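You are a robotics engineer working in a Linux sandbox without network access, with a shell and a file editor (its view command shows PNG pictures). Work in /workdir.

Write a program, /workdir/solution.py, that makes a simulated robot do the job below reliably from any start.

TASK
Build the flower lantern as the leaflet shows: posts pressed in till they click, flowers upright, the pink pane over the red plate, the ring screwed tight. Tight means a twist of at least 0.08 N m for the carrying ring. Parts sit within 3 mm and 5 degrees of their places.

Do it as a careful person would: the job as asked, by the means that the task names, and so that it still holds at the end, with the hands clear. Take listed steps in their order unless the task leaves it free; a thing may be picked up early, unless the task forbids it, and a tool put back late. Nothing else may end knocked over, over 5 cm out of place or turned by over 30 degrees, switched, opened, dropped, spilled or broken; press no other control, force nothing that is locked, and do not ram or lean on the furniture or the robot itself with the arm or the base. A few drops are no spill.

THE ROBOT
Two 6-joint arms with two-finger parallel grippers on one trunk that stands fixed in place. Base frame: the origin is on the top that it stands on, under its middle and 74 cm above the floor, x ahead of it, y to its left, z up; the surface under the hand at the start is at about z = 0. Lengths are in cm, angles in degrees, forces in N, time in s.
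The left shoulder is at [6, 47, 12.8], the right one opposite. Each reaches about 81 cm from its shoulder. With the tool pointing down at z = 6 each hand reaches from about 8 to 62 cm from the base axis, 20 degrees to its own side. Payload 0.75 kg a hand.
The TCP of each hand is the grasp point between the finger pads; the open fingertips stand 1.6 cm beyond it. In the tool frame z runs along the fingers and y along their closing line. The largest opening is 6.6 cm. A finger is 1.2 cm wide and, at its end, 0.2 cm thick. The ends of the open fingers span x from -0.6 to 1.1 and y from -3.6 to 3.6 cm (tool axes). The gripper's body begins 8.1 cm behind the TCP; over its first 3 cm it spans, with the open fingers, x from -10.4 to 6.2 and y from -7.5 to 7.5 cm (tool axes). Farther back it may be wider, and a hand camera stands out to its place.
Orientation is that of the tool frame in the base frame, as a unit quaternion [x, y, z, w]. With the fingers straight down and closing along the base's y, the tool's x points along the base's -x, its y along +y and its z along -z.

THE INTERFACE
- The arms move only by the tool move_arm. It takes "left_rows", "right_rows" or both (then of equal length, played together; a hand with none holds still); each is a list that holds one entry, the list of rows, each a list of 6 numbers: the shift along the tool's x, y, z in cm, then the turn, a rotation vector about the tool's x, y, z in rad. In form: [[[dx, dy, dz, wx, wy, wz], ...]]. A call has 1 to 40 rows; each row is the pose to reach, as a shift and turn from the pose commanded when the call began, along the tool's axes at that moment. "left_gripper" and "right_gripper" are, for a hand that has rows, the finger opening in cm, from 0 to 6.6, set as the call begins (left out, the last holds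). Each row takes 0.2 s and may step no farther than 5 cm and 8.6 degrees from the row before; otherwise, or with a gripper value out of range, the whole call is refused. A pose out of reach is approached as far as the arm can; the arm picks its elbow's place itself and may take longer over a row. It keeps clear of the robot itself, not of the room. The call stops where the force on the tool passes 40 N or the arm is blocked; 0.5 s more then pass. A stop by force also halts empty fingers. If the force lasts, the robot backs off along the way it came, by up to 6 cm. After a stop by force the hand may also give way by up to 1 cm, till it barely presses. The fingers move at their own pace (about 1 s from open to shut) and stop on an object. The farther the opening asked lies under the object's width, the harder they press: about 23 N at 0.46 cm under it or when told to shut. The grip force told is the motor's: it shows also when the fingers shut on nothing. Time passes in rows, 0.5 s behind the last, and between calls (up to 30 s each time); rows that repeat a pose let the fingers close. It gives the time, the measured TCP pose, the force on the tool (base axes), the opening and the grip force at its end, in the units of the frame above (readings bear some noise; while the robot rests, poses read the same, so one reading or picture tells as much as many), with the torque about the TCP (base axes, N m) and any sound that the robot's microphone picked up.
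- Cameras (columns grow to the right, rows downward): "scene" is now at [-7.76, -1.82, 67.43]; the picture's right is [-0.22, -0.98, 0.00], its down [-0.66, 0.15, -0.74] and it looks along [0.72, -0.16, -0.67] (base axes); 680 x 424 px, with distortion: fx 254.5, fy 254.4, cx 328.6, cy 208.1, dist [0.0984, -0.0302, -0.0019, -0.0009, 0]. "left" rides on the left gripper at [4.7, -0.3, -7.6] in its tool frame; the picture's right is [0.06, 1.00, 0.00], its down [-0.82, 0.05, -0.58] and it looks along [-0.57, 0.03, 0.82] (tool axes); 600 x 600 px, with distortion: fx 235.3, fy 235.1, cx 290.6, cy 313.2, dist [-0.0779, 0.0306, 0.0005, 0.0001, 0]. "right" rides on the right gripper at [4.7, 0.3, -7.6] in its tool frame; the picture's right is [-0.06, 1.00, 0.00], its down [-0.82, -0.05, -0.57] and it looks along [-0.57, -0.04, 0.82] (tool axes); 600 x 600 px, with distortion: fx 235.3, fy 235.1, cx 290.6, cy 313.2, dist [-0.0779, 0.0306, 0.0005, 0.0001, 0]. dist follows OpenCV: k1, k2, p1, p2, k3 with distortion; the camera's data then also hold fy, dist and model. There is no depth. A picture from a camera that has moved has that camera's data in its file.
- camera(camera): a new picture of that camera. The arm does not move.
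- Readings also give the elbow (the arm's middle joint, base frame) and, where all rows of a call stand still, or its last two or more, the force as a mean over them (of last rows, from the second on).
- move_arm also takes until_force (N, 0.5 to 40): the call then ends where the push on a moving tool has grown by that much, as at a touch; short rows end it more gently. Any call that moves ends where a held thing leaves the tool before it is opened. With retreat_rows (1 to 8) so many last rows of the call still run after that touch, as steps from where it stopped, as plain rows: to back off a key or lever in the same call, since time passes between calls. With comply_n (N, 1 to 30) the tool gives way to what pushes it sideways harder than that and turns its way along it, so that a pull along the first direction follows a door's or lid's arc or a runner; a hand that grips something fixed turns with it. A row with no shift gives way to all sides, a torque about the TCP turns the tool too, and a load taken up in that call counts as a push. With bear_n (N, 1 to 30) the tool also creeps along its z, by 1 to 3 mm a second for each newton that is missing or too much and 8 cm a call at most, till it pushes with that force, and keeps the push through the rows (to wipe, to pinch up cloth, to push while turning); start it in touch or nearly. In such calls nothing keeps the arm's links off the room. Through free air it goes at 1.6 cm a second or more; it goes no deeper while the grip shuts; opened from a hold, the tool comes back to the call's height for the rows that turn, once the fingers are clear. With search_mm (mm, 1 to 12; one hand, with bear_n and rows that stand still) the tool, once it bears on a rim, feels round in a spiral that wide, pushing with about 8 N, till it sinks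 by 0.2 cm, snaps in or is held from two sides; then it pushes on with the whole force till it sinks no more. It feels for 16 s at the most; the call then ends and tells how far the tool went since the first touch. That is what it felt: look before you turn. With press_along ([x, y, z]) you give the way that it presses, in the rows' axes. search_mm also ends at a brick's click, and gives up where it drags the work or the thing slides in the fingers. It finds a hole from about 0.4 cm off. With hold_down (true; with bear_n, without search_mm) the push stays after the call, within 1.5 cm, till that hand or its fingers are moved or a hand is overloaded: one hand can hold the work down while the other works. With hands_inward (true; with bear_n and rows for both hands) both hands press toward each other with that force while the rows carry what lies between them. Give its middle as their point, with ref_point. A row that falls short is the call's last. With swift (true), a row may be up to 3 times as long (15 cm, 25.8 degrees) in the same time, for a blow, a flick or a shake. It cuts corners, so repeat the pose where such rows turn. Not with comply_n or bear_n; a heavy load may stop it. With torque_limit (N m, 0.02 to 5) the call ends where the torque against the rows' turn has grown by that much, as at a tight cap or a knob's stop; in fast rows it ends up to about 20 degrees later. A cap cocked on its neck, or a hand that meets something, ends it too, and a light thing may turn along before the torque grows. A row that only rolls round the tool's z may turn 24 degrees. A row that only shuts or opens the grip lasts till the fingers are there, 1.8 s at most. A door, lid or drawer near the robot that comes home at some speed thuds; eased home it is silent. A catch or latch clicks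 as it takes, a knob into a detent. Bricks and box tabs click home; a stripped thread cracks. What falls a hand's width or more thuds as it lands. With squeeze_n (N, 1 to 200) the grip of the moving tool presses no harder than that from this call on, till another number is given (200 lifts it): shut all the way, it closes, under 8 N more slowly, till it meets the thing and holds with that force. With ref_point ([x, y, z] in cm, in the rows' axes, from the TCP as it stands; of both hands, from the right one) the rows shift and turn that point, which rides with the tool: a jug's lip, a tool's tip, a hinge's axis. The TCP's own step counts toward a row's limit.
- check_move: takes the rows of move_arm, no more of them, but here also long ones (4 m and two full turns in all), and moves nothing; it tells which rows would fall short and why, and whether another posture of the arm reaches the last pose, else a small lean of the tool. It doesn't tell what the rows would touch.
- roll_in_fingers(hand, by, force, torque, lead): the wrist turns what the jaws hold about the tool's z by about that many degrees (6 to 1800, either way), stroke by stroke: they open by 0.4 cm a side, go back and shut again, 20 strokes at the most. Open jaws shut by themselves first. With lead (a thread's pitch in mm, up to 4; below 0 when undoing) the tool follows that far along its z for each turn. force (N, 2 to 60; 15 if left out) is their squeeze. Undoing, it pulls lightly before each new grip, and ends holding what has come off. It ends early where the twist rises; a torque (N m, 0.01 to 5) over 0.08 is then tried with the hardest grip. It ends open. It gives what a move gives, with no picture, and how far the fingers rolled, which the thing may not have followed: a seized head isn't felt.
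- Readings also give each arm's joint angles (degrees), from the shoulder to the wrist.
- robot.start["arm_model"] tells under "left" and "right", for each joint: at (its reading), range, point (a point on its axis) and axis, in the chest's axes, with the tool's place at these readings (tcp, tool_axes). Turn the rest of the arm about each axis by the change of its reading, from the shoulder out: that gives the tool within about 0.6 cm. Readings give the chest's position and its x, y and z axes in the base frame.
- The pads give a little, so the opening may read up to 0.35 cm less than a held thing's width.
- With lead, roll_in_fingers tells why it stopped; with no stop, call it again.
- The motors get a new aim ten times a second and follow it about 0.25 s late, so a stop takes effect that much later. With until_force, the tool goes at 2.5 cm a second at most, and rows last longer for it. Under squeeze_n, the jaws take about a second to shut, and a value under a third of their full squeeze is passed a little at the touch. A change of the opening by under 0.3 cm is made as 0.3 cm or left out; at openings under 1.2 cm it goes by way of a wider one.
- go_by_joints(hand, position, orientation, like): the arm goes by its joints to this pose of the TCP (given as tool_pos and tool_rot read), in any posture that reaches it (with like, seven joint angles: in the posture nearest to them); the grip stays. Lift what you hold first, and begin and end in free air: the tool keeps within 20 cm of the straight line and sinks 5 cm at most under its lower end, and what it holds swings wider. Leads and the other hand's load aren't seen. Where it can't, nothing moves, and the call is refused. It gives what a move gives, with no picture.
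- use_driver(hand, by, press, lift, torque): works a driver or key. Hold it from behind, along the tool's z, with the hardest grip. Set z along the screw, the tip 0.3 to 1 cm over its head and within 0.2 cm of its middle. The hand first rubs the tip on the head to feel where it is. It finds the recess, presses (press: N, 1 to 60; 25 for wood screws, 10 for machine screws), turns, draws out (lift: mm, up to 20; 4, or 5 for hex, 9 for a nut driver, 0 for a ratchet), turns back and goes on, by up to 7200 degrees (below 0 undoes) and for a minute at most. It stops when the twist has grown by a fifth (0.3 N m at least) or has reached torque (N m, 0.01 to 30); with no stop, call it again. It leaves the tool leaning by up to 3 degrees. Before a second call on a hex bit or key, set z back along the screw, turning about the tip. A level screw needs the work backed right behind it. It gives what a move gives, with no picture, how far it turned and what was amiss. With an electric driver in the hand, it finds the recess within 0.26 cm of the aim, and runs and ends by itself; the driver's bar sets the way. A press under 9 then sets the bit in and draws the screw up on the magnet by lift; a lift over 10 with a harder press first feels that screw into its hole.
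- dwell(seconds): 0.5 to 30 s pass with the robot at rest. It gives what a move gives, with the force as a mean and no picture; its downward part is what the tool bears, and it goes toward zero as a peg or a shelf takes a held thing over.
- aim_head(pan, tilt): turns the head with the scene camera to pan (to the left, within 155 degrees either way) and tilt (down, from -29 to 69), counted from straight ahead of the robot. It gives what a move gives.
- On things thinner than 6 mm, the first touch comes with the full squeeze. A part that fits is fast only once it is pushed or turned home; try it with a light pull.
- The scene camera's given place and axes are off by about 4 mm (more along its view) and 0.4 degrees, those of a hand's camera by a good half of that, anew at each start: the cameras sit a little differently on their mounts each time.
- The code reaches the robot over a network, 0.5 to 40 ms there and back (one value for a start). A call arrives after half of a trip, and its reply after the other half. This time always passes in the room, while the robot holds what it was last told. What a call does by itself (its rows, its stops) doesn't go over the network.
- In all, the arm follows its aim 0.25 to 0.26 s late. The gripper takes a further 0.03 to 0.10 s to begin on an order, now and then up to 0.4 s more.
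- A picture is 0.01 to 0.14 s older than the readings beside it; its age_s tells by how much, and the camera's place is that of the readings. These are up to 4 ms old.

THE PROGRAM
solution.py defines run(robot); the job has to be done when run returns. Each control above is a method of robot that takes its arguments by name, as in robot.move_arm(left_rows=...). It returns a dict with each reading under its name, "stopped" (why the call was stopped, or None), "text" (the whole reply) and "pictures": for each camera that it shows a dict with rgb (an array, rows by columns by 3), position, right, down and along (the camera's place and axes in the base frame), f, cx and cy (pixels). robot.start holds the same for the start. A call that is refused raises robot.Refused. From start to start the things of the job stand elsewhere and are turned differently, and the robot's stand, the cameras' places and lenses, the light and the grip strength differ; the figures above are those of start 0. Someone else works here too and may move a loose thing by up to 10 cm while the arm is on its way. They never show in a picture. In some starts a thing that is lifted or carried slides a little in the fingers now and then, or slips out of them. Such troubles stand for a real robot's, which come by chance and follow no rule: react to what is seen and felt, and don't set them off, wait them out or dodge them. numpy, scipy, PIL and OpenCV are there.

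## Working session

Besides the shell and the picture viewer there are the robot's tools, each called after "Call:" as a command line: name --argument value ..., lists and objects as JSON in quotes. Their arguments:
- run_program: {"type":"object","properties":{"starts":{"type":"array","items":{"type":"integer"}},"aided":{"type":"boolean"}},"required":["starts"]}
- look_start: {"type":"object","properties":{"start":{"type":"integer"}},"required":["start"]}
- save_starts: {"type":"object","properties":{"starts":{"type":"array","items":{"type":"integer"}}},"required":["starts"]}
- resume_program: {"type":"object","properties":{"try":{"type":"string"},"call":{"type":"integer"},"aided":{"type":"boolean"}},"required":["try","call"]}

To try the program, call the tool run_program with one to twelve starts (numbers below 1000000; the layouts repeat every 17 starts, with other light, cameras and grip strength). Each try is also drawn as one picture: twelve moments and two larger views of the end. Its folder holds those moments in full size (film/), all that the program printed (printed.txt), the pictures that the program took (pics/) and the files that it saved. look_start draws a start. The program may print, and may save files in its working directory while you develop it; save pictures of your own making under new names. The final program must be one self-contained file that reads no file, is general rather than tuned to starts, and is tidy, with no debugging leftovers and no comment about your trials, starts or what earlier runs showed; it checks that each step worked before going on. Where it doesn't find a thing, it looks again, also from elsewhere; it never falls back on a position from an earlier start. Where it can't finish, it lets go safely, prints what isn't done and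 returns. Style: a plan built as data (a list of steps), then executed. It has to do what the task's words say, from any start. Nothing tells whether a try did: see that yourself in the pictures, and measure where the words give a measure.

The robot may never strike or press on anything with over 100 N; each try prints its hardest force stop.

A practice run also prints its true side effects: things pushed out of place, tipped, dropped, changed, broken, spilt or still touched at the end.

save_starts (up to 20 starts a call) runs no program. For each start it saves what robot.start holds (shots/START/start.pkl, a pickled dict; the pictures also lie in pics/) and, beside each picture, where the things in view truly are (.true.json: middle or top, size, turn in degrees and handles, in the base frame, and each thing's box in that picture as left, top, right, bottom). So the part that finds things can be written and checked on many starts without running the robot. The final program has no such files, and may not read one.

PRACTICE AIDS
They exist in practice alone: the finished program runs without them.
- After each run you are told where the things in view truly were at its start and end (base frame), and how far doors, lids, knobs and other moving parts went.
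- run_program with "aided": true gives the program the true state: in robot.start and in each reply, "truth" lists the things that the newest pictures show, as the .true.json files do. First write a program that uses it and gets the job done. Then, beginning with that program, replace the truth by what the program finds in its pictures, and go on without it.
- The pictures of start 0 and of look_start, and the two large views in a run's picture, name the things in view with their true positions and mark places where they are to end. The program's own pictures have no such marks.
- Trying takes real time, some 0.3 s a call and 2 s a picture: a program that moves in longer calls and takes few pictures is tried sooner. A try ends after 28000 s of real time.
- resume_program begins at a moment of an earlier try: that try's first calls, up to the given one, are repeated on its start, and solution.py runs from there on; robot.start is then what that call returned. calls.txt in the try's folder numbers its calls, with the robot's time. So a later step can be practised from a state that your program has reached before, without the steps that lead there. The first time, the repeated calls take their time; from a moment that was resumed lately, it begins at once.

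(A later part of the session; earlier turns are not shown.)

```bash
cd /workdir && cat src/h_steps.py src/i_plan.py
```

```text
# ------------------------------------------------------------------------------------- steps

WORKPLACE = np.array([39.3, -11.5, 0])      # the right hand can work all round the lantern here
MEETING = np.array([38., 0., 10.])          # where the left hand passes a pane to the right
ROOF_SEAT = POST_TOP - .75
BOSS_TOP, STUD_TOP = ROOF_SEAT + 5.95, ROOF_SEAT + 6.7


def bring_base(bench):
    """Slides the base to where the right hand can work on it, with its sides along x and y."""
    base = bench.base

    def room(T):
        return min(Body(BASE, T).gap(other) - (2 if other.shape is LIGHT else 0) for other in bench.others(base))

    places = [pose(WORKPLACE + shift) for shift in sorted(grid((-2, -2), (2.1, 2.1), 1).reshape(-1, 3), key=norm)]
    place = max(places, key=lambda T: min(room(T), .8))
    arm, goal = take(bench, base, bench.arms, BASE_GRIPS, [place @ spin(turn) for turn in QUARTERS], 1)
    half = nudged(base.T, offset(raised(goal, .4), base.T) / 2)
    half = max((pose(shift) @ half for shift in (0 * X, 2 * Y, -2 * Y, 2 * X, -2 * X)), key=lambda T: min(room(T), .8))
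    arm.slide(arm.bringing(half), arm.bringing(raised(goal, .4)), step=1)
    arm.settle(arm.bringing(goal))
    release(arm)
    examine(bench, arm, base)
    base.T = nearest(base.T, place)
    require(norm(offset(base.T, place) / [1.5, 1.5, 1, 2, 2, 8]) < 1, 'the base has not followed')


def fetch(bench, shape, arms, ways, seat, turns, height):
    """Brings a part to height above its seat on the base; gives the arm, and the seat as it is turned."""
    base = bench.base
    arm, goal = take(bench, bench.part(shape), arms, ways, [base.T @ seat @ spin(turn) for turn in turns], height)
    seat = inverse(base.T) @ goal
    bench.park(bench.other(arm))
    bench.travel(arm, arm.bringing(raised(base.T @ seat, height)))
    return arm, seat


def is_at(bench, part, seat, within):
    error = offset(part.T, bench.base.T @ seat)
    print('  is_at', error)  #dbg
    return norm(error[:3]) < within and norm(error[3:5]) < 10 * within


def enter(bench, arm, mouth, point, within):
    """Feeds a point of the load into its opening; mouth is the load's pose on the base as it gets there."""
    target = apply(bench.base.T @ mouth, point)
    arm.aim(point, target, within)
    print('  aimed', arm.gains(point)[0] - target, offset(arm.load.T, bench.base.T @ mouth)[3:])  #dbg
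    for push in (.5, .8):
        height = arm.dip(point, target[2] - push)
        print('  dip', arm.gains(point)[0] - target, arm.reply[arm.side + '_contact_force'], arm.wind)  #dbg
        if height < target[2] - .3:
            return True
    return False


def lodge(bench, arm, stages, point, within):
    """Looks, aims and tries till the load has gone through these poses on the base.

    At the first of them, a point of the load is at the mouth of its opening.
    """
    part, base = arm.load, bench.base
    check(bench, arm, part)
    for _ in range(6):
        arm.settle(arm.bringing(raised(base.T @ stages[0], .7)))
        check(bench, arm, part)
        if not is_at(bench, part, raised(stages[0], .7), .5):
            continue
        if enter(bench, arm, stages[0], point, within):
            arm.slide(*(arm.bringing(base.T @ stage) for stage in stages[1:]), step=.3, free=False)
            print('  in', offset(part.T, base.T @ stages[-1]), arm.reply[arm.side + '_contact_force'], arm.wind)  #dbg
            check(bench, arm, part)
            if is_at(bench, part, stages[-1], .5):
                return
            arm.slide(raised(arm.T, (base.T @ stages[0])[2, 3] - part.T[2, 3] + 1), step=.5)
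            check(bench, arm, part)
    raise Trouble('the part does not enter its place')


def leave(bench, arm, seat):
    """Lets go of the load, and makes sure by a picture that it sits in its place."""
    part = arm.load
    release(arm)
    part.T = bench.base.T @ seat
    check(bench, arm, part)
    require(is_at(bench, part, seat, .5), 'the part does not sit in its place')
    part.ride(bench.base)
    part.local = seat


def fit_light(bench):
    """Sets the light into the well; if it stands cramped, it is first put down in the open."""
    light, seat = bench.part(LIGHT), pose(WELL_FLOOR * Z)
    goals = [bench.base.T @ seat @ spin(turn) for turn in ALL_ROUND]
    if not light.carrier and not choose(bench, light, bench.arms, LIGHT_GRIPS, goals, 4.5, 3.5):
        goals = [pose(spot) @ spin(turn) for spot in free_spots(bench, light) for turn in ALL_ROUND[::3]]
        set_down(bench, *take(bench, light, bench.arms, CRAMPED_LIGHT_GRIPS, goals, 4))
    arm, seat = fetch(bench, LIGHT, bench.arms, LIGHT_GRIPS, seat, ALL_ROUND, 4.5)
    lodge(bench, arm, [raised(seat, BASE_TOP - WELL_FLOOR), raised(seat, .25)], np.zeros(3), .1)
    leave(bench, arm, seat)


def fit_post(bench, x, y):
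    """Sets a post into a socket and presses it in till it clicks, at need with shut fingers."""
    socket = pose((x * SOCKET, y * SOCKET, SOCKET_FLOOR))
    arm, seat = fetch(bench, POST, [bench.right], POST_GRIPS, socket, QUARTERS, 4)
    arm.clicked = False
    lodge(bench, arm, [raised(seat, BASE_TOP - SOCKET_FLOOR), raised(seat, .1)], np.zeros(3), .08)
    arm.press(16)
    arm.relax()
    print('  clicked', arm.clicked)  #dbg
    leave(bench, arm, seat)
    for force in (24, 30):
        if not arm.clicked:
            top = apply(bench.base.T @ seat, 12.7 * Z)
            tip = tool(top, bearing(top - SHOULDERS[arm.side]), 8) @ pose(-1.6 * Z)
            arm.fingers(0)
            arm.slide(raised(tip, 1.5))
            arm.settle(raised(tip, .6))
            arm.slide(tip, free=False)
            arm.press(force)
            arm.relax()
            arm.slide(raised(tip, 4))
            print('  clicked', arm.clicked)  #dbg


def find_plate(bench):
    """Looks at the sides of the base in turn for the red plate."""
    for turn in (0, 270, 180, 90):
        side = bench.base.T @ spin(turn)
        eyes = [apply(side, (x, -7 - out, height)) for x in (0, -7, 7) for out, height in ((14, 24), (9, 26))]
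        arm, T = bench.outlook(eyes, apply(side, (0, -7, 1.2)), bench.arms, bench.arms)
        bench.park(bench.other(arm))
        bench.travel(arm, T)
        view = bench.look(arm)
        require(bench.align(view), 'the lantern is not where it was')
        samples = apply(side, [(x, -6.9, z) for x in (-1.2, -.6, 0, .6, 1.2) for z in (.8, 1.2, 1.6)])
        print('  plate', view.number, turn, view.at(view.share('red'), view.project(samples)).mean())  #dbg
        if view.at(view.share('red'), view.project(samples)).mean() > .4:
            bench.plate = turn
            return
    raise Trouble('the red plate is not in sight')


def offer(bench, part, ways, goals):
    """Has the left hand hold a part out to the right hand, unless that has it already."""
    if part.carrier is not bench.right:
        arm, goal = take(bench, part, [bench.left], ways, goals, 0)
        bench.park(bench.right)
        bench.travel(arm, arm.bringing(goal))


def fit_pane(bench, colour, turn):
    """Slides a pane down between two posts, at a turn from the red plate, one corner first."""
    pane, base = bench.part(PANES[colour]), bench.base
    offer(bench, pane, PANE_SIDE_GRIPS, [pose(MEETING) @ spin(90 + half) for half in HALVES])
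    slot = spin(bench.plate + turn) @ pose((0, -SOCKET, BASE_TOP))
    arm, seat = fetch(bench, pane.shape, [bench.right], PANE_TOP_GRIPS, slot, HALVES, 14)
    bench.call_witness(arm)
    checkpoint(bench, 'above_' + colour)  #dbg
    near = np.sign(apply(inverse(pane.T), arm.camera(arm.q)[:3, 3])[0])
    corner = near * 4.2 * X

    def cocked(angle, inward, depth):
        """The pane with its near corner lowest, inward of the groove's floor and depth below its mouth."""
        place = corner - near * (inward - .05) * X + (POST_TOP - BASE_TOP - depth) * Z
        return seat @ pose(place) @ spin(near * angle, Y) @ pose(-corner)

    stages = (4.5, .22, 0), (4.5, -.15, .5), (4, -.15, 1.1), (0, .05, 2.5)
    lodge(bench, arm, [cocked(*stage) for stage in stages], corner, .08)
    arm.slide(arm.bringing(raised(base.T @ seat, .2)), step=.8, free=False)
    print('  down', offset(pane.T, base.T @ seat), arm.reply['right_contact_force'], arm.wind)  #dbg
    leave(bench, arm, seat)


def fit_roof(bench):
    arm, seat = fetch(bench, ROOF, [bench.right], ROOF_GRIPS, pose(ROOF_SEAT * Z), QUARTERS, 4)
    bench.call_witness(arm)
    checkpoint(bench, 'above_roof')  #dbg
    lodge(bench, arm, [raised(seat, POST_TOP - ROOF_SEAT), seat], np.zeros(3), .1)
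    leave(bench, arm, seat)


def fit_ring(bench):
    """Sets the ring on its stud and turns it there till the thread has caught; if it stands, it is first laid down."""
    ring, base, nut = bench.part(RING), bench.base, np.zeros(3)
    if not ring.carrier and lean(ring.T) < 45:
        place = np.r_[ring.middle[:2], ring.bottom]
        goals = [pose(place) @ T for tilt in (90, -90) for T in resting(RING, [0], tilt, ALL_ROUND)]
        set_down(bench, *take(bench, ring, [bench.left], STANDING_RING_GRIPS, goals, 4))
        examine(bench, bench.left, ring)
    held_out = raised(pose(MEETING), 9) @ spin(-30) @ spin(35, X)
    offer(bench, ring, NUT_GRIPS, [held_out @ spin(10 + half) for half in HALVES])
    arm, _ = fetch(bench, RING, [bench.right], HOOP_GRIPS, pose(STUD_TOP * Z), ALL_ROUND, 1.2)
    arm.roll(-90 - arm.q[5])
    bench.call_witness(arm)
    checkpoint(bench, 'above_ring')  #dbg

    def caught():
        check(bench, arm, ring)
        place = (inverse(base.T) @ ring.T)[:3, 3] - STUD_TOP * Z
        print('  nut', place)  #dbg
        return place[2] < -.13 and norm(place[:2]) < .3

    caught()
    for _ in range(8):
        hand = tool(apply(base.T, (STUD_TOP + .6) * Z), arm.q[0] + 90)
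        arm.settle(hand @ pose(-ring.local[:3, 3]))
        caught()
        stud = apply(base.T, STUD_TOP * Z)
        arm.aim(nut, stud, .06)
        arm.dip(nut, stud[2] - .5)
        print('  dip', arm.gains(nut)[0] - stud, arm.reply['right_contact_force'], arm.wind)  #dbg
        arm.roll(180, torque_limit=.1)
        print('  turned', arm.gains(nut)[0] - stud, arm.reply['right_contact_force'], arm.wind)  #dbg
        if caught():
            break
        arm.dip(nut, stud[2] + .3)
        if caught():
            arm.dip(nut, stud[2] - .3)
            break
        arm.dip(nut, stud[2] + .6)
        arm.roll(-90 - arm.q[5])
    else:
        raise Trouble('the thread does not catch')
    arm.relax()
    arm.fingers(5)
    ring.ride(base)
    ring.local = pose((BOSS_TOP + .3) * Z, rot(bearing(ring.local[:3, 0]) * Z))


def tighten_ring(bench):
    """Turns the ring by half turns, with a new grip for each, till it resists; then by degrees till it is tight."""
    arm, (ring,), tcp = bench.right, bench.fitted(RING), np.zeros(3)
    bench.park(bench.left)
    for _ in range(16):
        hand = tool(apply(ring.T, HOOP_GRIP * Z), arm.q[0] + 70 + wrap(bearing(ring.T[:3, 0]) - arm.q[0] - 70, 180))
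        if norm(offset(hand, arm.T)[:3]) > 1.5:
            bench.travel(arm, raised(hand, 1.5))
        arm.fingers(5)
        arm.roll(arm.solve(hand)[5] - arm.q[5])
        require(bench.refit([bench.look(arm)], bench.base, STEADY), 'the lantern is not where it was')
        hand[:3, 3] = apply(ring.T, HOOP_GRIP * Z)
        if norm(offset(hand, arm.T) / [.3, .3, .3, 1.5, 1.5, 5]) > 1:
            arm.settle(hand)
        arm.aim(tcp, hand[:3, 3], .1)
        arm.fingers(0, 16)
        print('  regrip', offset(arm.T, hand), arm.gap)  #dbg
        require(.1 < arm.gap < .8, 'the fingers have missed the ring')
        arm.dip(tcp, arm.T[2, 3] - .3)
        start = arm.q[5]
        arm.roll(180, 5, torque_limit=.07)
        status(bench, 'turned %.0f' % (arm.q[5] - start))  #dbg
        if arm.q[5] - start < 170: checkpoint(bench, 'stop'); return  #dbg
        ring.local = ring.local @ spin(start - arm.q[5])
        arm.relax()
        arm.fingers(5)
# -------------------------------------------------------------------------------------- plan

PLAN = [
    ('calibrate the arms', Bench.calibrate),
    ('find the parts', Bench.survey),
    ('bring the base to the workplace', bring_base),
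    ('set the light into the well', fit_light),
    ('press in the far left post', fit_post, 1, 1),
    ('press in the far right post', fit_post, 1, -1),
    ('press in the near left post', fit_post, -1, 1),
    ('press in the near right post', fit_post, -1, -1),
    ('find the red plate', find_plate),
    ('slide in the blue pane', fit_pane, 'blue', 180),
    ('slide in the yellow pane', fit_pane, 'yellow', -90),
    ('slide in the green pane', fit_pane, 'green', 90),
    ('slide in the pink pane', fit_pane, 'pink', 0),
    ('put on the roof', fit_roof),
    ('set the ring on its stud', fit_ring),
    ('screw the ring tight', tighten_ring),
]
ATTEMPTS = 4


def get_clear(bench):
    """Raises each hand, an empty one first, till it and its load are clear of other things."""
    for arm in sorted(bench.arms, key=lambda arm: arm.load is not None):
        if not arm.load and arm.gap < 1.5:
            arm.fingers(2)
        for _ in range(5):
            if bench.clearance(arm, arm.q) < 1.5 and arm.strain(raised(arm.T, 3)) < np.inf:
                arm.slide(raised(arm.T, 3), step=1)


def carry_out(bench, title, action, *arguments):
    """Does one step, and after any trouble looks at everything anew and tries again."""
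    for attempt in range(ATTEMPTS):
        try:
            if attempt and bench.base:
                get_clear(bench)
                bench.survey()
            action(bench, *arguments)
            checkpoint(bench, title)  #dbg
            return True
        except (Trouble, bench.robot.Refused) as trouble:
            print(f'Trouble in trying to {title}: {trouble}')
            print(traceback.format_exc()); checkpoint(bench, 'trouble%d' % bench.robot.n)  #dbg
    return False


def withdraw(bench):
    """Puts down whatever is still held, and takes the hands away."""
    for arm in bench.arms:
        try:
            get_clear(bench)
            if arm.load:
                shift = free_spots(bench, arm.load)[0] - np.r_[arm.load.middle[:2], arm.load.bottom]
                set_down(bench, arm, pose(shift) @ arm.load.T)
            bench.park(arm)
        except (Trouble, bench.robot.Refused) as trouble:
            print(f'Trouble in withdrawing the {arm.side} hand: {trouble}')


def run(robot):
    bench = Bench(robot)
    undone = list(itertools.dropwhile(lambda step: carry_out(bench, *step), PLAN))
    withdraw(bench)
    print('Not done: ' + '; '.join(step[0] for step in undone) if undone else 'The lantern is built.')
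```

```bash
cd /workdir && cat src/c_vision.py src/d_seek.py
```

```text
# ------------------------------------------------------------------------------------ vision

# Log ratios of red and blue to green, counted from those of the table top.
COLOURS = {
    'table': [(0, 0), (.04, -.06)], 'wood': [(.16, -.22), (.25, -.33)], 'white': [(-.11, .13)],
    'blue': [(-.4, .4)], 'green': [(-.41, -.18)], 'pink': [(.2, .35)], 'teal': [(-.56, .23)],
    'yellow': [(0, -.7)], 'gold': [(0, -.7), (.15, -.65)], 'red': [(.8, .15)],
}
TABLE = (28, -52), (66, 52)     # the corners of the part of the table that the hands can work on


def grid(low, high, step):
    return np.stack(np.meshgrid(*map(np.arange, low, high, (step, step)), [0.], indexing='ij'), -1)[:, :, 0]


def camera_pose(picture):
    axes = np.array([picture['right'], picture['down'], picture['along']], float).T
    return pose(picture['position'], Rotation.from_matrix(axes).as_matrix())


class View:
    """A picture freed of lens distortion, with its camera's pose."""

    def __init__(self, picture):
        self.f = np.array([picture['f'], picture.get('fy', picture['f'])])
        self.centre = np.array([picture['cx'], picture['cy']])
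        lens = np.c_[np.diag(self.f), self.centre]
        lens = np.r_[lens, [Z]]
        self.centre = self.centre + 20
        flat = np.r_[np.c_[np.diag(self.f), self.centre], [Z]]
        rgb = np.asarray(picture['rgb'])
        self.size = np.array(rgb.shape[1::-1]) + 40
        maps = cv2.initUndistortRectifyMap(lens, np.array(picture.get('dist', [0.] * 5), float),
                                           None, flat, tuple(self.size), cv2.CV_32FC1)
        self.rgb = cv2.remap(rgb, *maps, cv2.INTER_CUBIC, borderMode=cv2.BORDER_REPLICATE)
        self.valid = ((maps[0] > 2) & (maps[0] < rgb.shape[1] - 3)
                      & (maps[1] > 2) & (maps[1] < rgb.shape[0] - 3))
        self.T = camera_pose(picture)
        self.tint = np.zeros(2)
        self.hands = []
        self.shares = {}

    def project(self, points):
        local = apply(inverse(self.T), points)
        return local[..., :2] / np.maximum(local[..., 2:], .3) * self.f + self.centre

    def rays(self, pixels):
        return np.c_[(pixels - self.centre) / self.f, np.ones(len(pixels))] @ self.T[:3, :3].T

    def at(self, image, pixels):
        """The image's values at pixels; zero outside it."""
        x, y = np.moveaxis(pixels.round().astype(int), -1, 0)
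        inside = (x >= 0) & (x < self.size[0]) & (y >= 0) & (y < self.size[1])
        values = image[y * inside, x * inside]
        return values * inside.reshape(inside.shape + (1,) * (image.ndim - 2))

    def chroma(self):
        log = np.log(cv2.GaussianBlur(self.rgb.astype(np.float32), (0, 0), .6) + 4)
        return log[..., ::2] - log[..., 1:2]

    def table_tint(self):
        """The commonest chroma where the table top should be."""
        pixels = self.project(grid(*TABLE, .5).reshape(-1, 3))
        chroma = self.at(self.chroma(), pixels[self.at(self.valid & (self.rgb.max(2) > 70), pixels)])
        tint = np.median(chroma, 0)
        for spread in (.15, .1, .07):
            tint = np.median(chroma[norm(chroma - tint) < spread], 0)
        return tint

    def share(self, colour):
        """How surely each pixel is of this colour, from 0 to 1."""
        if colour not in self.shares:
            self.shares[colour] = self._share(colour)
        return self.shares[colour]

    def _share(self, colour):
        chroma = self.chroma() - self.tint.astype(np.float32)

        def distance(samples):
            return np.min([cv2.magnitude(chroma[..., 0] - r, chroma[..., 1] - b)
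                           for r, b in samples], axis=0)

        own = COLOURS[colour]
        others = [s for samples in COLOURS.values() if not set(samples) & set(own) for s in samples]
        lead = distance(others) - distance(own)
        bright = np.clip((self.rgb.max(2) - (70 if colour == 'white' else 35)) / np.float32(20), 0, 1)
        return np.clip(.5 + 6 * lead, 0, 1) * bright * self.valid

    def silhouette(self, bodies, corner=(0, 0), size=None):
        mask = np.zeros(tuple(self.size if size is None else size)[::-1], np.uint8)
        for body in bodies:
            if (body.middle - self.T[:3, 3]) @ self.T[:3, 2] < 0:
                continue
            pixels = ((self.project(apply(body.T, body.shape.corners)) - corner) * 8).astype(np.int32)
            for part in np.split(pixels, np.cumsum([len(s) for s in body.shape.solids])[:-1]):
                cv2.fillConvexPoly(mask, cv2.convexHull(part), 1, cv2.LINE_8, 3)
        return mask

    def cast(self, pixels, bodies):
        """The depth and the colour of the nearest body at each pixel."""
        rays = self.rays(pixels)
        depth, colour = np.full(len(rays), np.inf), np.full(len(rays), '', object)
        for body in bodies:
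            toward = body.middle - self.T[:3, 3]
            near = np.flatnonzero(norm(np.cross(unit(rays), toward)) < body.shape.radius)
            local = inverse(body.T)
            hit = body.shape.hit(apply(local, self.T[:3, 3]), rays[near] @ local[:3, :3].T)
            nearer = hit < depth[near]
            depth[near[nearer]], colour[near[nearer]] = hit[nearer], body.shape.colour
        return depth, colour


class Outline:
    """The edges of one body that one view should show, and where the picture has them."""

    def __init__(self, view, body, scene):
        self.view, self.body = view, body
        edges, R = body.shape.edges, body.T[:3, :3]
        points = apply(body.T, edges[:, :3])
        eye = view.T[:3, 3] - points
        depth = -eye @ view.T[:3, 2]
        n1, n2 = edges[:, 6:9] @ R.T, edges[:, 9:12] @ R.T
        facing = np.c_[(n1 * unit(eye)).sum(1), (n2 * unit(eye)).sum(1)]
        width = facing * edges[:, 12:] * view.f[0] / norm(eye)[:, None]
        bend = (n1 * n2).sum(1)
        contour = facing.prod(1) < 0
        crease = (width.min(1) > 3) & ((bend < .6) | (bend > .9999))
        pixels = view.project(points)
        along = view.project(points + .01 * edges[:, 3:6] @ R.T) - pixels
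        across = unit(along) @ [[0, -1], [1, 0]]
        outward = view.project(points + .01 * (n1 + n2)) - pixels
        across *= np.where((outward * across).sum(1) < 0, -1, 1)[:, None]
        keep = np.flatnonzero((contour | crease) & (depth > 1.5) & view.at(view.valid, pixels))
        others = [b for b in scene if b is not body] + view.hands
        free = view.cast(pixels[keep], [body])[0] > depth[keep] - .15
        for side in (-3, 3):
            near, colour = view.cast(pixels[keep] + side * across[keep], others)
            free &= (near > depth[keep] - .3) & ((colour != 'dark') | (near > depth[keep] + 3))
        behind = view.cast(pixels[keep] + 2.5 * across[keep], others + [body])[1]
        keep, behind = keep[free], behind[free]
        self.local, self.across = edges[keep, :3], across[keep]
        self.border = contour[keep] & (behind != body.shape.colour)
        self.weight = np.minimum(1, norm(along[keep]) * 100 / 4)
        self.share = view.share(body.shape.colour)

    def search(self, reach):
        """Looks for the likeliest edge within reach pixels across each expected one."""
        self.found = self.view.project(apply(self.body.T, self.local))
        self.seen = np.zeros(len(self.found), bool)
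        if not len(self.found):
            return
        steps = np.arange(-reach - 2.5, reach + 2.6, .5)
        line = self.found[:, None] + steps[:, None] * self.across[:, None]

        def profile(image):
            rows = [(line + k * self.across[:, None, ::-1] * [1, -1]).astype(np.float32)
                    for k in (-1, 0, 1)]
            return np.mean([cv2.remap(image, row, None, cv2.INTER_CUBIC) for row in rows], axis=0)

        slope = norm(gaussian_filter1d(profile(self.view.rgb), 1.4, axis=1, order=1))
        share = profile(self.share)
        drop = np.roll(share, 4, 1) - np.roll(share, -4, 1)
        merit = np.sqrt(slope) * np.where(self.border[:, None], .1 + np.clip(drop, 0, 1), 1)
        merit *= (slope >= np.roll(slope, 1, 1)) & (slope >= np.roll(slope, -1, 1))
        merit *= np.exp(-.5 * (steps / reach) ** 2) * (abs(steps) <= reach)
        rows, best = np.arange(len(line)), np.clip(merit.argmax(1), 1, len(steps) - 2)
        a, b, c = (slope[rows, best + k] for k in (-1, 0, 1))
        shift = steps[best] + .25 * np.clip((a - c) / (a - 2 * b + c - 1e-9), -1, 1)
        self.found = self.found + shift[:, None] * self.across
        self.seen = (merit[rows, best] > 0) & (b > 1.3) & self.view.at(self.view.valid, self.found)

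    def errors(self):
        """The edges' points, their errors in pixels, and those errors' gradients per cm."""
        points = apply(self.body.T, self.local)
        pixels = self.view.project(points)
        gradient = [((self.view.project(points + .01 * axis) - pixels) * self.across).sum(1) * 100
                    for axis in (X, Y, Z)]
        return points, ((pixels - self.found) * self.across).sum(1), np.transpose(gradient)

    def support(self):
        """The weight of the edges that the picture bears out, and that of all."""
        good = self.seen & (abs(self.errors()[1]) < 1.2)
        return np.array([self.weight @ good, self.weight.sum()])


def fit(views, bodies, scene, slack, reaches=(9, 7, 5, 3, 2, 2)):
    """Moves bodies and views till their edges meet those in the pictures.

    slack maps what may move, carriers first, to the doubt in its pose: shifts and turns along
    the base axes.  Returns the share of the bodies' edges that the pictures bear out.
    """
    movers = list(slack)
    priors = [mover.T for mover in movers]
    stiffness = np.concatenate([np.asarray(slack[mover], float) ** -2 for mover in movers])
    scene = list(scene) + [body for body in bodies if body not in scene]
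    for index, reach in enumerate(reaches):
        if index in (0, len(reaches) - 2):
            outlines = [Outline(view, body, scene) for view in views for body in bodies]
        for edges in outlines:
            edges.search(reach)
        for scale in (reach * .7, reach * .5, reach * .35):
            matrix = np.diag(stiffness)
            pull = stiffness * np.concatenate([offset(m.T, T) for m, T in zip(movers, priors)])
            for edges in outlines:
                points, error, gradient = edges.errors()
                weight = edges.weight * edges.seen / (1 + (error / scale) ** 2) ** 2 / scale ** 2
                rows = np.zeros((len(points), len(stiffness)))
                own = edges.body if edges.body in slack else edges.body.carrier
                for mover, sign in ((own, 1), (edges.view, -1)):
                    if mover in slack:
                        k = 6 * movers.index(mover)
                        turn = np.radians(np.cross(points - mover.T[:3, 3], gradient))
                        rows[:, k:k + 6] = sign * np.c_[gradient, turn]
                matrix += rows.T * weight @ rows
                pull += rows.T * weight @ error
            twists = np.linalg.solve(matrix, -pull).reshape(-1, 6)
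            for mover, T in [(m, nudged(m.T, twist)) for m, twist in zip(movers, twists)]:
                mover.T = T
    good, count = sum(edges.support() for edges in outlines)
    return good / max(count, 12)


class Matcher:
    """Rates poses of a shape by how well its silhouette covers its colour in some views.

    Bodies of the scene that may hide it, which for a shape known to be near a place are
    those before that place, do not count against a pose.
    """

    def __init__(self, views, shape, scene, near=None):
        self.views, self.shape, self.votes = views, shape, []
        alike = [body for body in scene if set(COLOURS[body.shape.colour]) & set(COLOURS[shape.colour])]
        for view in views:
            eye = view.T[:3, 3]
            before = [body for body in scene if body.shape is not BASE
                      and (near is None or norm(body.middle - eye) < norm(near - eye))]
            blind, hidden = (cv2.dilate(view.silhouette(bodies), np.ones((3, 3), np.uint8))
                             for bodies in (view.hands + alike, before))
            votes = (2 * view.share(shape.colour) - 1) * view.valid * (1 - blind)
            self.votes.append(np.where(hidden, votes.clip(0), votes))

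    def _patches(self, T):
        body = Body(self.shape, T)
        for view, votes in zip(self.views, self.votes):
            pixels = view.project(apply(T, self.shape.corners))
            low = np.clip(pixels.min(0) - 8, 0, view.size).astype(int)
            high = np.clip(pixels.max(0) + 8, 0, view.size).astype(int)
            if (high > low).all():
                yield (view.silhouette([body], low, high - low), votes[low[1]:high[1], low[0]:high[0]],
                       norm(body.middle - view.T[:3, 3]))

    def score(self, T):
        return sum(float((mask * votes).sum()) * distance for mask, votes, distance in self._patches(T))

    def overlap(self, T):
        """Silhouette and colour in common, as a share of both together."""
        common, union = 0., 0.
        for mask, votes, distance in self._patches(T):
            around = cv2.dilate(mask, np.ones((13, 13), np.uint8))
            common += distance * (mask * (votes > 0)).sum()
            union += distance * ((around * (votes > 0)).sum() + (mask * (votes < 0)).sum())
        return common / max(union, 1000)

    def climb(self, T, steps, rounds=3, frame=None):
        """Improves T by shifts and turns in a frame, or about the shape's middle, halving them each round."""
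        frame = pose(apply(T, self.shape.middle)) if frame is None else frame
        twists = np.diag(steps)[np.flatnonzero(steps)]
        best = self.score(T)
        for scale in .5 ** np.arange(rounds):
            for _ in range(6):
                before = best
                for twist in np.r_[twists, -twists] * scale:
                    trial = frame @ pose(twist[:3], rot(twist[3:])) @ inverse(frame) @ T
                    score = self.score(trial)
                    if score > best:
                        T, best = trial, score
                if best == before:
                    break
        return T

    def merit(self, T, shifts):
        """A quick rating of T under many shifts at once."""
        inner = apply(T, self.shape.inner) + shifts[..., None, :]
        return sum(view.at(votes, view.project(inner)).clip(-.4).mean(-1)
                   for view, votes in zip(self.views, self.votes))


def resting(shape, heights, tilt, turns):
    """Poses of a shape that rests at these heights, with its middle over the origin."""
    poses = [spin(turn) @ spin(tilt, X) @ pose(-shape.middle) for turn in turns]
    return [raised(T, height - apply(T, shape.corners)[:, 2].min()) for height in heights for T in poses]


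BOARD = .9      # the height of the racks' boards
RESTS = {
    BASE: resting(BASE, [0], 0, range(0, 90, 10)),
    LIGHT: resting(LIGHT, [0, BOARD], 0, [0]) + resting(LIGHT, [0], 24, range(0, 360, 45)),
    POST: resting(POST, [2.3], 0, range(0, 90, 15)),
    ROOF: resting(ROOF, [BOARD, 0], 0, range(0, 90, 10)),
    RING: (resting(RING, [BOARD, 0], 101, range(0, 360, 20)) + resting(RING, [BOARD, 0], 0, range(0, 180, 20))),
    **{pane: resting(pane, [BOARD], 0, range(90, 270, 10)) for pane in PANES.values()}}
LOOSE = np.array([2., 2., 1., 4., 4., 10.])     # the doubt in a pose that is only roughly known
RESTING = np.array([1., 1., .15, 2., 2., 10.])  # the same for a thing that rests as it should


def study(views, guess, scene):
    """A body as it rests near a guess, and how well the views bear that out, from 0 to 1."""
    def rated(T):
        body = Body(shape, T)
        support = fit(views, [body], scene, {body: RESTING}, (5, 3, 2, 2))
        return body, .7 * support + .3 * matcher.overlap(body.T)

    shape, place = guess.shape, guess.middle
    matcher = Matcher(views, shape, scene, place)
    results = [rated(guess.T)]
    if results[0][1] < .85:
        shifts = grid(place[:2] - 2.4, place[:2] + 2.5, .3).reshape(-1, 3)
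        starts = [pose(shifts[matcher.merit(rest, shifts).argmax()]) @ rest for rest in RESTS[shape]]
        for start in sorted(starts, key=matcher.score)[-4:] if len(starts) > 10 else starts:
            results.append(rated(matcher.climb(start, np.array([.3, .3, 0, 0, 0, 5]), 2)))
    return max(results, key=lambda result: result[1])


def seek(views, shape, scene, low=TABLE[0], high=TABLE[1]):
    """The likeliest body of a shape between low and high that is not in the scene yet, or None."""
    matcher = Matcher(views, shape, scene)
    rest, places = RESTS[shape][0], grid(low, high, min(1., shape.radius / 8))
    merit = cv2.GaussianBlur(matcher.merit(rest, places), (0, 0), .7)
    peaks = (merit == cv2.dilate(merit, np.ones((7, 7), np.uint8))) & (merit > merit.max() - 2)
    guesses = [Body(shape, pose(place) @ rest) for place in places[peaks][np.argsort(-merit[peaks])[:12]]]
    parts = [body for body in scene if body.shape in RESTS]
    guesses = [guess for guess in guesses if all(part.distance(guess.middle[None])[0] > 1 for part in parts)]
    best = None, .5
    for guess in sorted(guesses, key=lambda guess: -matcher.overlap(guess.T))[:3]:
        body, trust = study(views, guess, scene)
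        if trust > best[1] and all(body.gap(part) > -.3 for part in parts):
            best = body, trust
        if best[1] > .65:
            break
    return best[0]
```

```bash
cd /workdir && cat dev/hooks.py dev/x2.py dev/r0.py dev/r2.py dev/st.py dev/lib.py dev/ed.py dev/dry.py; ls; ls runs 2>/dev/null | head -100
```

```text
# ---- dev hooks
import pickle, time, sys, traceback, os
np.set_printoptions(precision=2, suppress=True, linewidth=200)
if __name__ == '<run_path>':
    _log = open('log.txt', 'w', buffering=1); _print = print
    def print(*a, **k): _print(*a, file=_log, **k)
class Proxy:
    def __init__(s, robot): s.__dict__.update(r=robot, n=0, shots=0, clock=0, start=robot.start, Refused=robot.Refused, last=robot.start, truth=robot.start.get('truth', []))
    def __getattr__(s, k):
        f = getattr(s.r, k)
        def call(**kw):
            r = f(**kw); s.n += 1; s.last = r; s.clock = r.get('clock', s.clock)
            if k == 'camera': s.truth = r.get('truth', [])
            if r.get('stopped'): print('   [%d] STOP' % s.n, r['stopped'])
            extra = {a: b for a, b in r.items() if 'sound' in a or 'heard' in a}
            if extra: print('   [%d]' % s.n, extra)
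            return r
        return call
def _names():
    d = {id(v): ('g', k) for k, v in globals().items() if isinstance(v, (type, Shape, Body)) and not k.startswith('_') and (not isinstance(v, type) or v.__module__ == Shape.__module__)}
    d.update({id(v): ('p', k) for k, v in PANES.items()}); return d
def dump(obj, name):
    names = _names()
    class P(pickle.Pickler):
        def persistent_id(s, o): return ('r', 0) if isinstance(o, Proxy) else names.get(id(o))
    with open(name, 'wb') as f: P(f).dump(obj)
def undump(name, robot=None):
    class U(pickle.Unpickler):
        def persistent_load(s, p): return robot if p[0] == 'r' else PANES[p[1]] if p[0] == 'p' else globals()[p[1]]
    return U(open(name, 'rb')).load()
_look = Bench.look
def _saving_look(self, arm=None):
    v = _look(self, arm); r = self.robot; name = arm.side if arm else 'scene'
    v.number = r.shots
    dump(dict(pic=r.last['pictures'][name], cam=name, T=v.T, tint=v.tint, hands=v.hands, truth=r.truth, call=r.n, things=self.things,
              arms={a.side: dict(q=a.q, error=a.error, gap=a.gap, mount=a.mount, T=a.T, load=a.load) for a in self.arms}), 'shot%03d.pkl' % r.shots)
    r.shots += 1
    return v
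Bench.look = _saving_look
def true_of(truth, body):
    key = {BASE: 'base', POST: 'corner post', ROOF: 'roof', RING: 'ring', LIGHT: 'votive'}.get(body.shape, body.shape.colour + ' flower')
    c = [t for t in truth if key in t['name']]
    return min(c, key=lambda t: norm(np.array(t['centre']) - body.middle)) if c else None
def tell(bench, body, tag=''):
    t = true_of(bench.robot.truth, body)
    s = '%s %s %s yaw %.1f lean %.1f' % (tag, body.shape.colour, body.T[:3, 3], bearing(body.T[:3, 0]), lean(body.T))
    if t: s += ' | true c %s yaw %s tilt %s foot %s dxy %s' % (t['centre'], t['yaw'], t['tilt'], t['foot_top_z'], (body.middle - t['centre'])[:2])
    print(s)
def checkpoint(bench, tag):
    dump((bench, bench.robot.n, bench.robot.shots), 'state_%s.pkl' % tag)
    print('== %s call %d clock %.0f real %.0f cpu %.0f' % (tag, bench.robot.n, bench.robot.clock, time.time() - _t0, time.process_time()))
_t0 = time.time()
def resume(robot, run, tag):
    p = Proxy(robot); bench, p.n, p.shots = undump('/workdir/runs/%s/state_%s.pkl' % (run, tag), p); return bench
def rel(bench, part):
    t, tb = true_of(bench.robot.truth, part), true_of(bench.robot.truth, bench.base)
    d = part.middle - bench.base.middle
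    print('  rel', part.shape.colour, d, 'lean %.1f' % lean(part.T), *(('err', d - np.subtract(t['centre'], tb['centre']), 'tilt', t['tilt'], 'foot', t['foot_top_z'], 'base', tb['centre'], tb['yaw']) if t and tb else ()))
def auto(robot, *cands):
    "resume the candidate (run, tag) that fits robot.start"
    st = robot.start; best = None
    for run, tag in cands:
        b, n, shots = undump('/workdir/runs/%s/state_%s.pkl' % (run, tag))
        d = 99
        if 'right_tool_pos' in st: d = sum(abs(joints(a.side, read_pose(st, a.side)) - a.q).sum() for a in b.arms)
        elif os.path.exists('/workdir/runs/%s/shot%03d.pkl' % (run, shots - 1)):
            s = undump('/workdir/runs/%s/shot%03d.pkl' % (run, shots - 1))
            if s['cam'] in st['pictures']: d = norm(np.subtract(s['pic']['position'], st['pictures'][s['cam']]['position']))
        if best is None or d < best[0]: best = d, run, tag
    print('resuming', best); return resume(robot, *best[1:])
NAMES = 'cal survey base light post1 post2 post3 post4 plate blue yellow green pink roof ring tight'.split()
STEPS = [(n, *s[1:]) for n, s in zip(NAMES, PLAN)]
def go(b, first=None, last=None):
    try:
        for step in STEPS[NAMES.index(first) if first else 0: NAMES.index(last) + 1 if last else None]:
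            if not carry_out(b, *step): break
    except Exception:
        print(traceback.format_exc()); checkpoint(b, 'fail')
def run(robot):
    go(Bench(Proxy(robot)))
def run(robot):
    b = auto(robot, ('024_start7', 'ring'), *[('023_start%d' % k, 'roof') for k in (4, 7, 11, 0)])
    global ATTEMPTS; ATTEMPTS = 1
    go(b, 'ring', 'tight')
    a = b.right
    for k in range(25):
        roll(a, 2, 1); print('     wind %.2f' % a.wind[5])
        if k % 5 == 4: status(b, 'more')
        if abs(a.reply['right_wrist_torque'][2]) > .3: break
    status(b, 'end'); a.fingers(5); status(b, 'open')
def status(b, tag):
    a = b.right; rep = a.reply; b.look(b.left)
    t = {x['name']: x for x in b.robot.truth}
    r, ba, ro = t.get('carrying ring'), t.get('lantern base'), t.get('lantern roof')
    print(tag, 'q', a.q, 'wind', a.wind, 'F', a.reply['right_contact_force'], 'M', rep['right_wrist_torque'], a.reply['right_wrist_torque'], 'gap', a.gap, 'tcp', a.T[:3, 3])
    print('      ring', r and (r['centre'], r['yaw'], r['tilt'], r['foot_top_z']), 'roof', ro and (ro['centre'], ro['yaw'], ro['tilt']), 'base', ba and (ba['centre'], ba['yaw']))
def roll(a, by, step=20, **opt):
    n = int(np.ceil(abs(by) / step)); q0 = a.q[5]
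    rows = [[0, 0, 0, 0, 0, np.radians(by * (k + 1) / n)] for k in range(n)]
    a.note(a.robot.move_arm(right_rows=[rows], **opt))
    print('   roll', by, opt, 'went %.1f' % (a.q[5] - q0), '|', a.reply['clock'], 'M', a.reply['right_wrist_torque'], 'gap', a.gap, 'z %.2f' % a.T[2, 3])
    a.command = a.q.copy() if a.reply['stopped'] else a.command + np.eye(6)[5] * by
    return a.reply['stopped']
import os, pickle, glob, time, sys, json
for _f in sorted(glob.glob('/workdir/src/[a-z]_*.py')) + ['/workdir/dev/hooks.py']: exec(compile(open(_f).read(), _f, 'exec'))
def load(run, i):
    s = undump(f'/workdir/runs/{run}/shot{i:03d}.pkl'); v = View(s['pic']); v.T, v.tint, v.hands, v.s = s['T'], s['tint'], s['hands'], s
    return v
def overlay(view, bodies, scene=(), crop=None, sc=2, reach=3, hands=False):
    img = cv2.resize(view.rgb[..., ::-1].copy(), None, fx=sc, fy=sc, interpolation=cv2.INTER_CUBIC)
    pts = []
    for b in bodies:
        o = Outline(view, b, list(scene) + list(bodies)); o.search(reach)
        if not len(o.local): continue
        P, e, _ = o.errors(); uv = view.project(P); pts.append(uv)
        for p, ee, s, bo in zip(uv, e, o.seen, o.border):
            col = (0, 0, 255) if not s or abs(ee) > 1.2 else (0, 255, 0) if bo else (255, 128, 0)
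            cv2.circle(img, tuple((((p + .5) * sc - .5) * 8).astype(int)), 6, col, -1, cv2.LINE_AA, 3)
    if hands:
        m = cv2.resize(view.silhouette(view.hands), None, fx=sc, fy=sc, interpolation=cv2.INTER_NEAREST)
        cv2.drawContours(img, cv2.findContours(m, cv2.RETR_LIST, cv2.CHAIN_APPROX_NONE)[0], -1, (255, 0, 255), 1)
    if isinstance(crop, str) and pts:
        p = np.vstack(pts); crop = np.r_[np.maximum(p.min(0) - 15, 0), p.max(0) + 15].astype(int)
    if crop is not None and not isinstance(crop, str): img = img[int(crop[1] * sc):int(crop[3] * sc), int(crop[0] * sc):int(crop[2] * sc)]
    return img
def sheet(ims, cols, out='/workdir/v/a.png', cell=None):
    if cell: ims = [cv2.resize(i, None, fx=min(cell[0] / i.shape[1], cell[1] / i.shape[0]), fy=min(cell[0] / i.shape[1], cell[1] / i.shape[0]), interpolation=cv2.INTER_AREA) for i in ims]
    H = max(i.shape[0] for i in ims); W = max(i.shape[1] for i in ims)
    ims = [cv2.copyMakeBorder(i, 0, H - i.shape[0], 0, W - i.shape[1], 0) for i in ims]
    while len(ims) % cols: ims.append(ims[0] * 0)
    cv2.imwrite(out, np.vstack([np.hstack(ims[j:j + cols]) for j in range(0, len(ims), cols)]))
def truebody(t):
    n = t['name']; c = np.array(t['centre'])
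    sh = BASE if 'base' in n else POST if 'corner post' in n else ROOF if 'roof' in n else RING if 'ring' in n else LIGHT if 'votive' in n else PANES.get(n.split()[0])
    if sh is None: return None
    return Body(sh, pose((c[0], c[1], t['foot_top_z'][0]), rot(t['yaw'] * Z)))
def truths(k):
    tr = {}
    for c in ('scene', 'left', 'right'):
        for t in json.load(open(f'/workdir/shots/{k}/pics/000_{c}.true.json'))['things']: tr[t['name'] + str(t['centre'])] = t
    return list(tr.values())
class Fake:
    "kinematic robot without pictures"
    Refused = Exception
    def __init__(s, k):
        s.start = pickle.load(open(f'/workdir/shots/{k}/start.pkl', 'rb')); s.n = s.rows = 0
        s.T = {h: read_pose(s.start, h) for h in ('left', 'right')}; s.gap = dict(left=6.6, right=6.6); s.c = {h: links(h, joints(h, T) + SAG)[2] for h, T in s.T.items()}
    def reply(s):
        r = dict(stopped=None); s.n += 1
        for h, T in s.T.items(): r.update({h + '_tool_pos': T[:3, 3], h + '_tool_rot': Rotation.from_matrix(T[:3, :3]).as_quat(), h + '_finger_gap': s.gap[h], h + '_finger_force': 0, h + '_contact_force': 0})
        return r
    def move_arm(s, **kw):
        for h in s.T:
            if h + '_rows' in kw:
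                rows = np.array(kw[h + '_rows'][0]); s.rows += len(rows); q0 = joints(h, s.T[h]); last = np.eye(4)
                for row in rows:
                    D = pose(row[:3], rot(np.degrees(row[3:]))); o = offset(D, last); last = D; assert norm(o[:3]) <= 5 and norm(o[3:]) <= 8.6
                    c = joints(h, s.c[h] @ D) - SAG; q0 = np.clip(q0, c - PLAY, c + PLAY)
                s.c[h] = s.c[h] @ D; s.T[h] = links(h, q0)[2]
            if h + '_gripper' in kw: s.gap[h] = max(kw[h + '_gripper'], .4)
        return s.reply()

class Shot(Bench):
    "a bench made from a saved shot"
    def __init__(s, v):
        th = v.s['things']; s.base = [t for t in th if t.shape is BASE][0]; s.holders = [t for t in th if t.shape.colour == 'table']; s.parts = [t for t in th if t is not s.base and t not in s.holders]
        s.v = v; v.number = 0; s.witness = None; s.robot = type('R', (), dict(truth=v.s['truth']))
    def look(s, arm=None): return s.v
def sub(f, a, b):
    f = '/workdir/src/' + f; s = open(f).read(); assert s.count(a) == 1, (f, a, s.count(a)); open(f, 'w').write(s.replace(a, b))
def span(f, a, b, new):
    "replace from a up to (not including) b"
    f = '/workdir/src/' + f; s = open(f).read(); assert s.count(a) == 1, (f, a, s.count(a)); i = s.index(a); j = s.index(b, i + 1) if b else len(s); open(f, 'w').write(s[:i] + new + s[j:])
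exec(open('/workdir/dev/world.py').read())
# dry run of the motions with perfect sight
import types
class NS(types.SimpleNamespace): __hash__ = object.__hash__
def fake_look(self, arm=None): return NS(number=0, at=lambda *a: np.zeros(3), share=lambda c: 0, project=lambda p: p)
Bench.look = fake_look
Bench.refit = Bench.align = lambda *a: 1
def check(*a): pass
def rel(*a): pass
_cw = Bench.call_witness
def cw(b, arm):
    _cw(b, arm); w = b.witness; _p('  witness', w.camera(w.q)[:3, 3] - arm.T[:3, 3] * [1, 1, 0], 'tilt %.0f' % (180 - lean(w.T)), 'faceon %.2f' % abs(unit(w.camera(w.q)[:3, 3] - arm.load.middle) @ arm.T[:3, 1]), w.q, 'gap %.1f' % min(x.gap(y, 20) for x in w.bodies(w.q, 6.6) for y in arm.bodies(arm.q, 1)))
Bench.call_witness = cw
def examine(b, arm, body):
    if body.shape is RING and not body.carrier and lean(body.T) > 45:
        body.T = min((pose(np.r_[body.middle[:2], 0]) @ T for t in (101, -101) for T in resting(RING, [.9], t, range(0, 360, 5))), key=lambda T: norm(offset(T, body.T)))
def fit(*a): return 1
def checkpoint(*a): pass
def tell(*a): pass
_f = Arm.fingers
def fingers(self, opening, squeeze=200):
    _f(self, opening)
    if not opening: self.robot.r.gap[self.side] = self.gap = WIDTH[0]
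Arm.fingers = fingers
WIDTH = [0]; _c = choose
def choose(*a):
    r = _c(*a)
    if r: WIDTH[0] = r[1].width
    if DETAIL and a[1].shape in DETAIL and a[2] == [a[0].right]:
        b, body = a[:2]
        for g in ([r[1]] if r else a[3]):
            T = body.T @ g.T; q = b.right.solve(T)
            _p('   strain', b.right.strain(T), b.right.strain(T @ pose(-STANDOFF * Z)), q, 'left', b.left.q)
            _p('   ', np.array([[x.gap(y) for y in b.left.bodies(b.left.q, b.left.gap)[:3]] for x in b.right.bodies(q, g.opening)[:3]]).ravel())
            _p('   ', [round(float(min(x.gap(y) for y in b.others(body))), 2) for x in b.right.bodies(q, g.opening)], [round(float(x.gap(LEAFLET)), 2) for x in b.right.bodies(q, g.opening)], [easiest(b, b.right, body, g.T, [goal], a[5])[0] for goal in a[4][:2]])
            for goal in a[4][:0]:
                q = b.right.solve(goal @ g.T); _p('   goal', b.right.strain(goal @ g.T), [round(float(min(x.gap(y) for y in b.others(body, b.base))), 2) for x in b.right.bodies(q, 3)])
    return r
exec(open('/workdir/dev/x2.py').read())
_p = print
def print(*a):
    if VERB or 'choose' in str(a[0]): _p(*a)
WORKPLACE[0] = float(os.environ.get("WX", WORKPLACE[0]))
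VERB = 0; DETAIL = [RING, PANES['blue'], PANES['yellow']] if os.environ.get('D') else []
for k in map(int, sys.argv[1:]):
    b = world(k); b.plate = 0; _p('start', k)
    for name, f, *args in [s for s in STEPS[2:] if not os.environ.get("S") or s[0] in os.environ["S"].split()]:
        t0, n0, r0 = time.time(), b.robot.n, b.robot.r.rows; b.right.clicked = True
        try: f(b, *args)
        except Trouble as e: _p('  TROUBLE', e, traceback.extract_tb(sys.exc_info()[2])[1:4])
        _p(name, 'calls', b.robot.n - n0, 'rows', b.robot.r.rows - r0, 'cpu %.1f' % (time.time() - t0))
__pycache__
bak
dev
mk.sh
pics
runs
shots
solution.py
src
start0
v
002_start3
003_start0
004_start0
005_start0
005_start14
005_start2
006_start0
007_start0
008_start0
009_start0
010_start0
011_start0
012_start0
013_start0
014_start0
015_start0
016_start0
017_start0
017_start10
017_start7
018_start0
018_start10
018_start7
019_start0
019_start10
019_start11
019_start4
019_start7
019_start9
020_start0
020_start3
020_start9
021_start0
021_start12
021_start16
021_start3
021_start7
021_start9
022_start3
023_start0
023_start11
023_start3
023_start4
023_start7
023_start9
024_start7
025_start7
026_start7
027_start7
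028_start7
029_start7
030_start7
```

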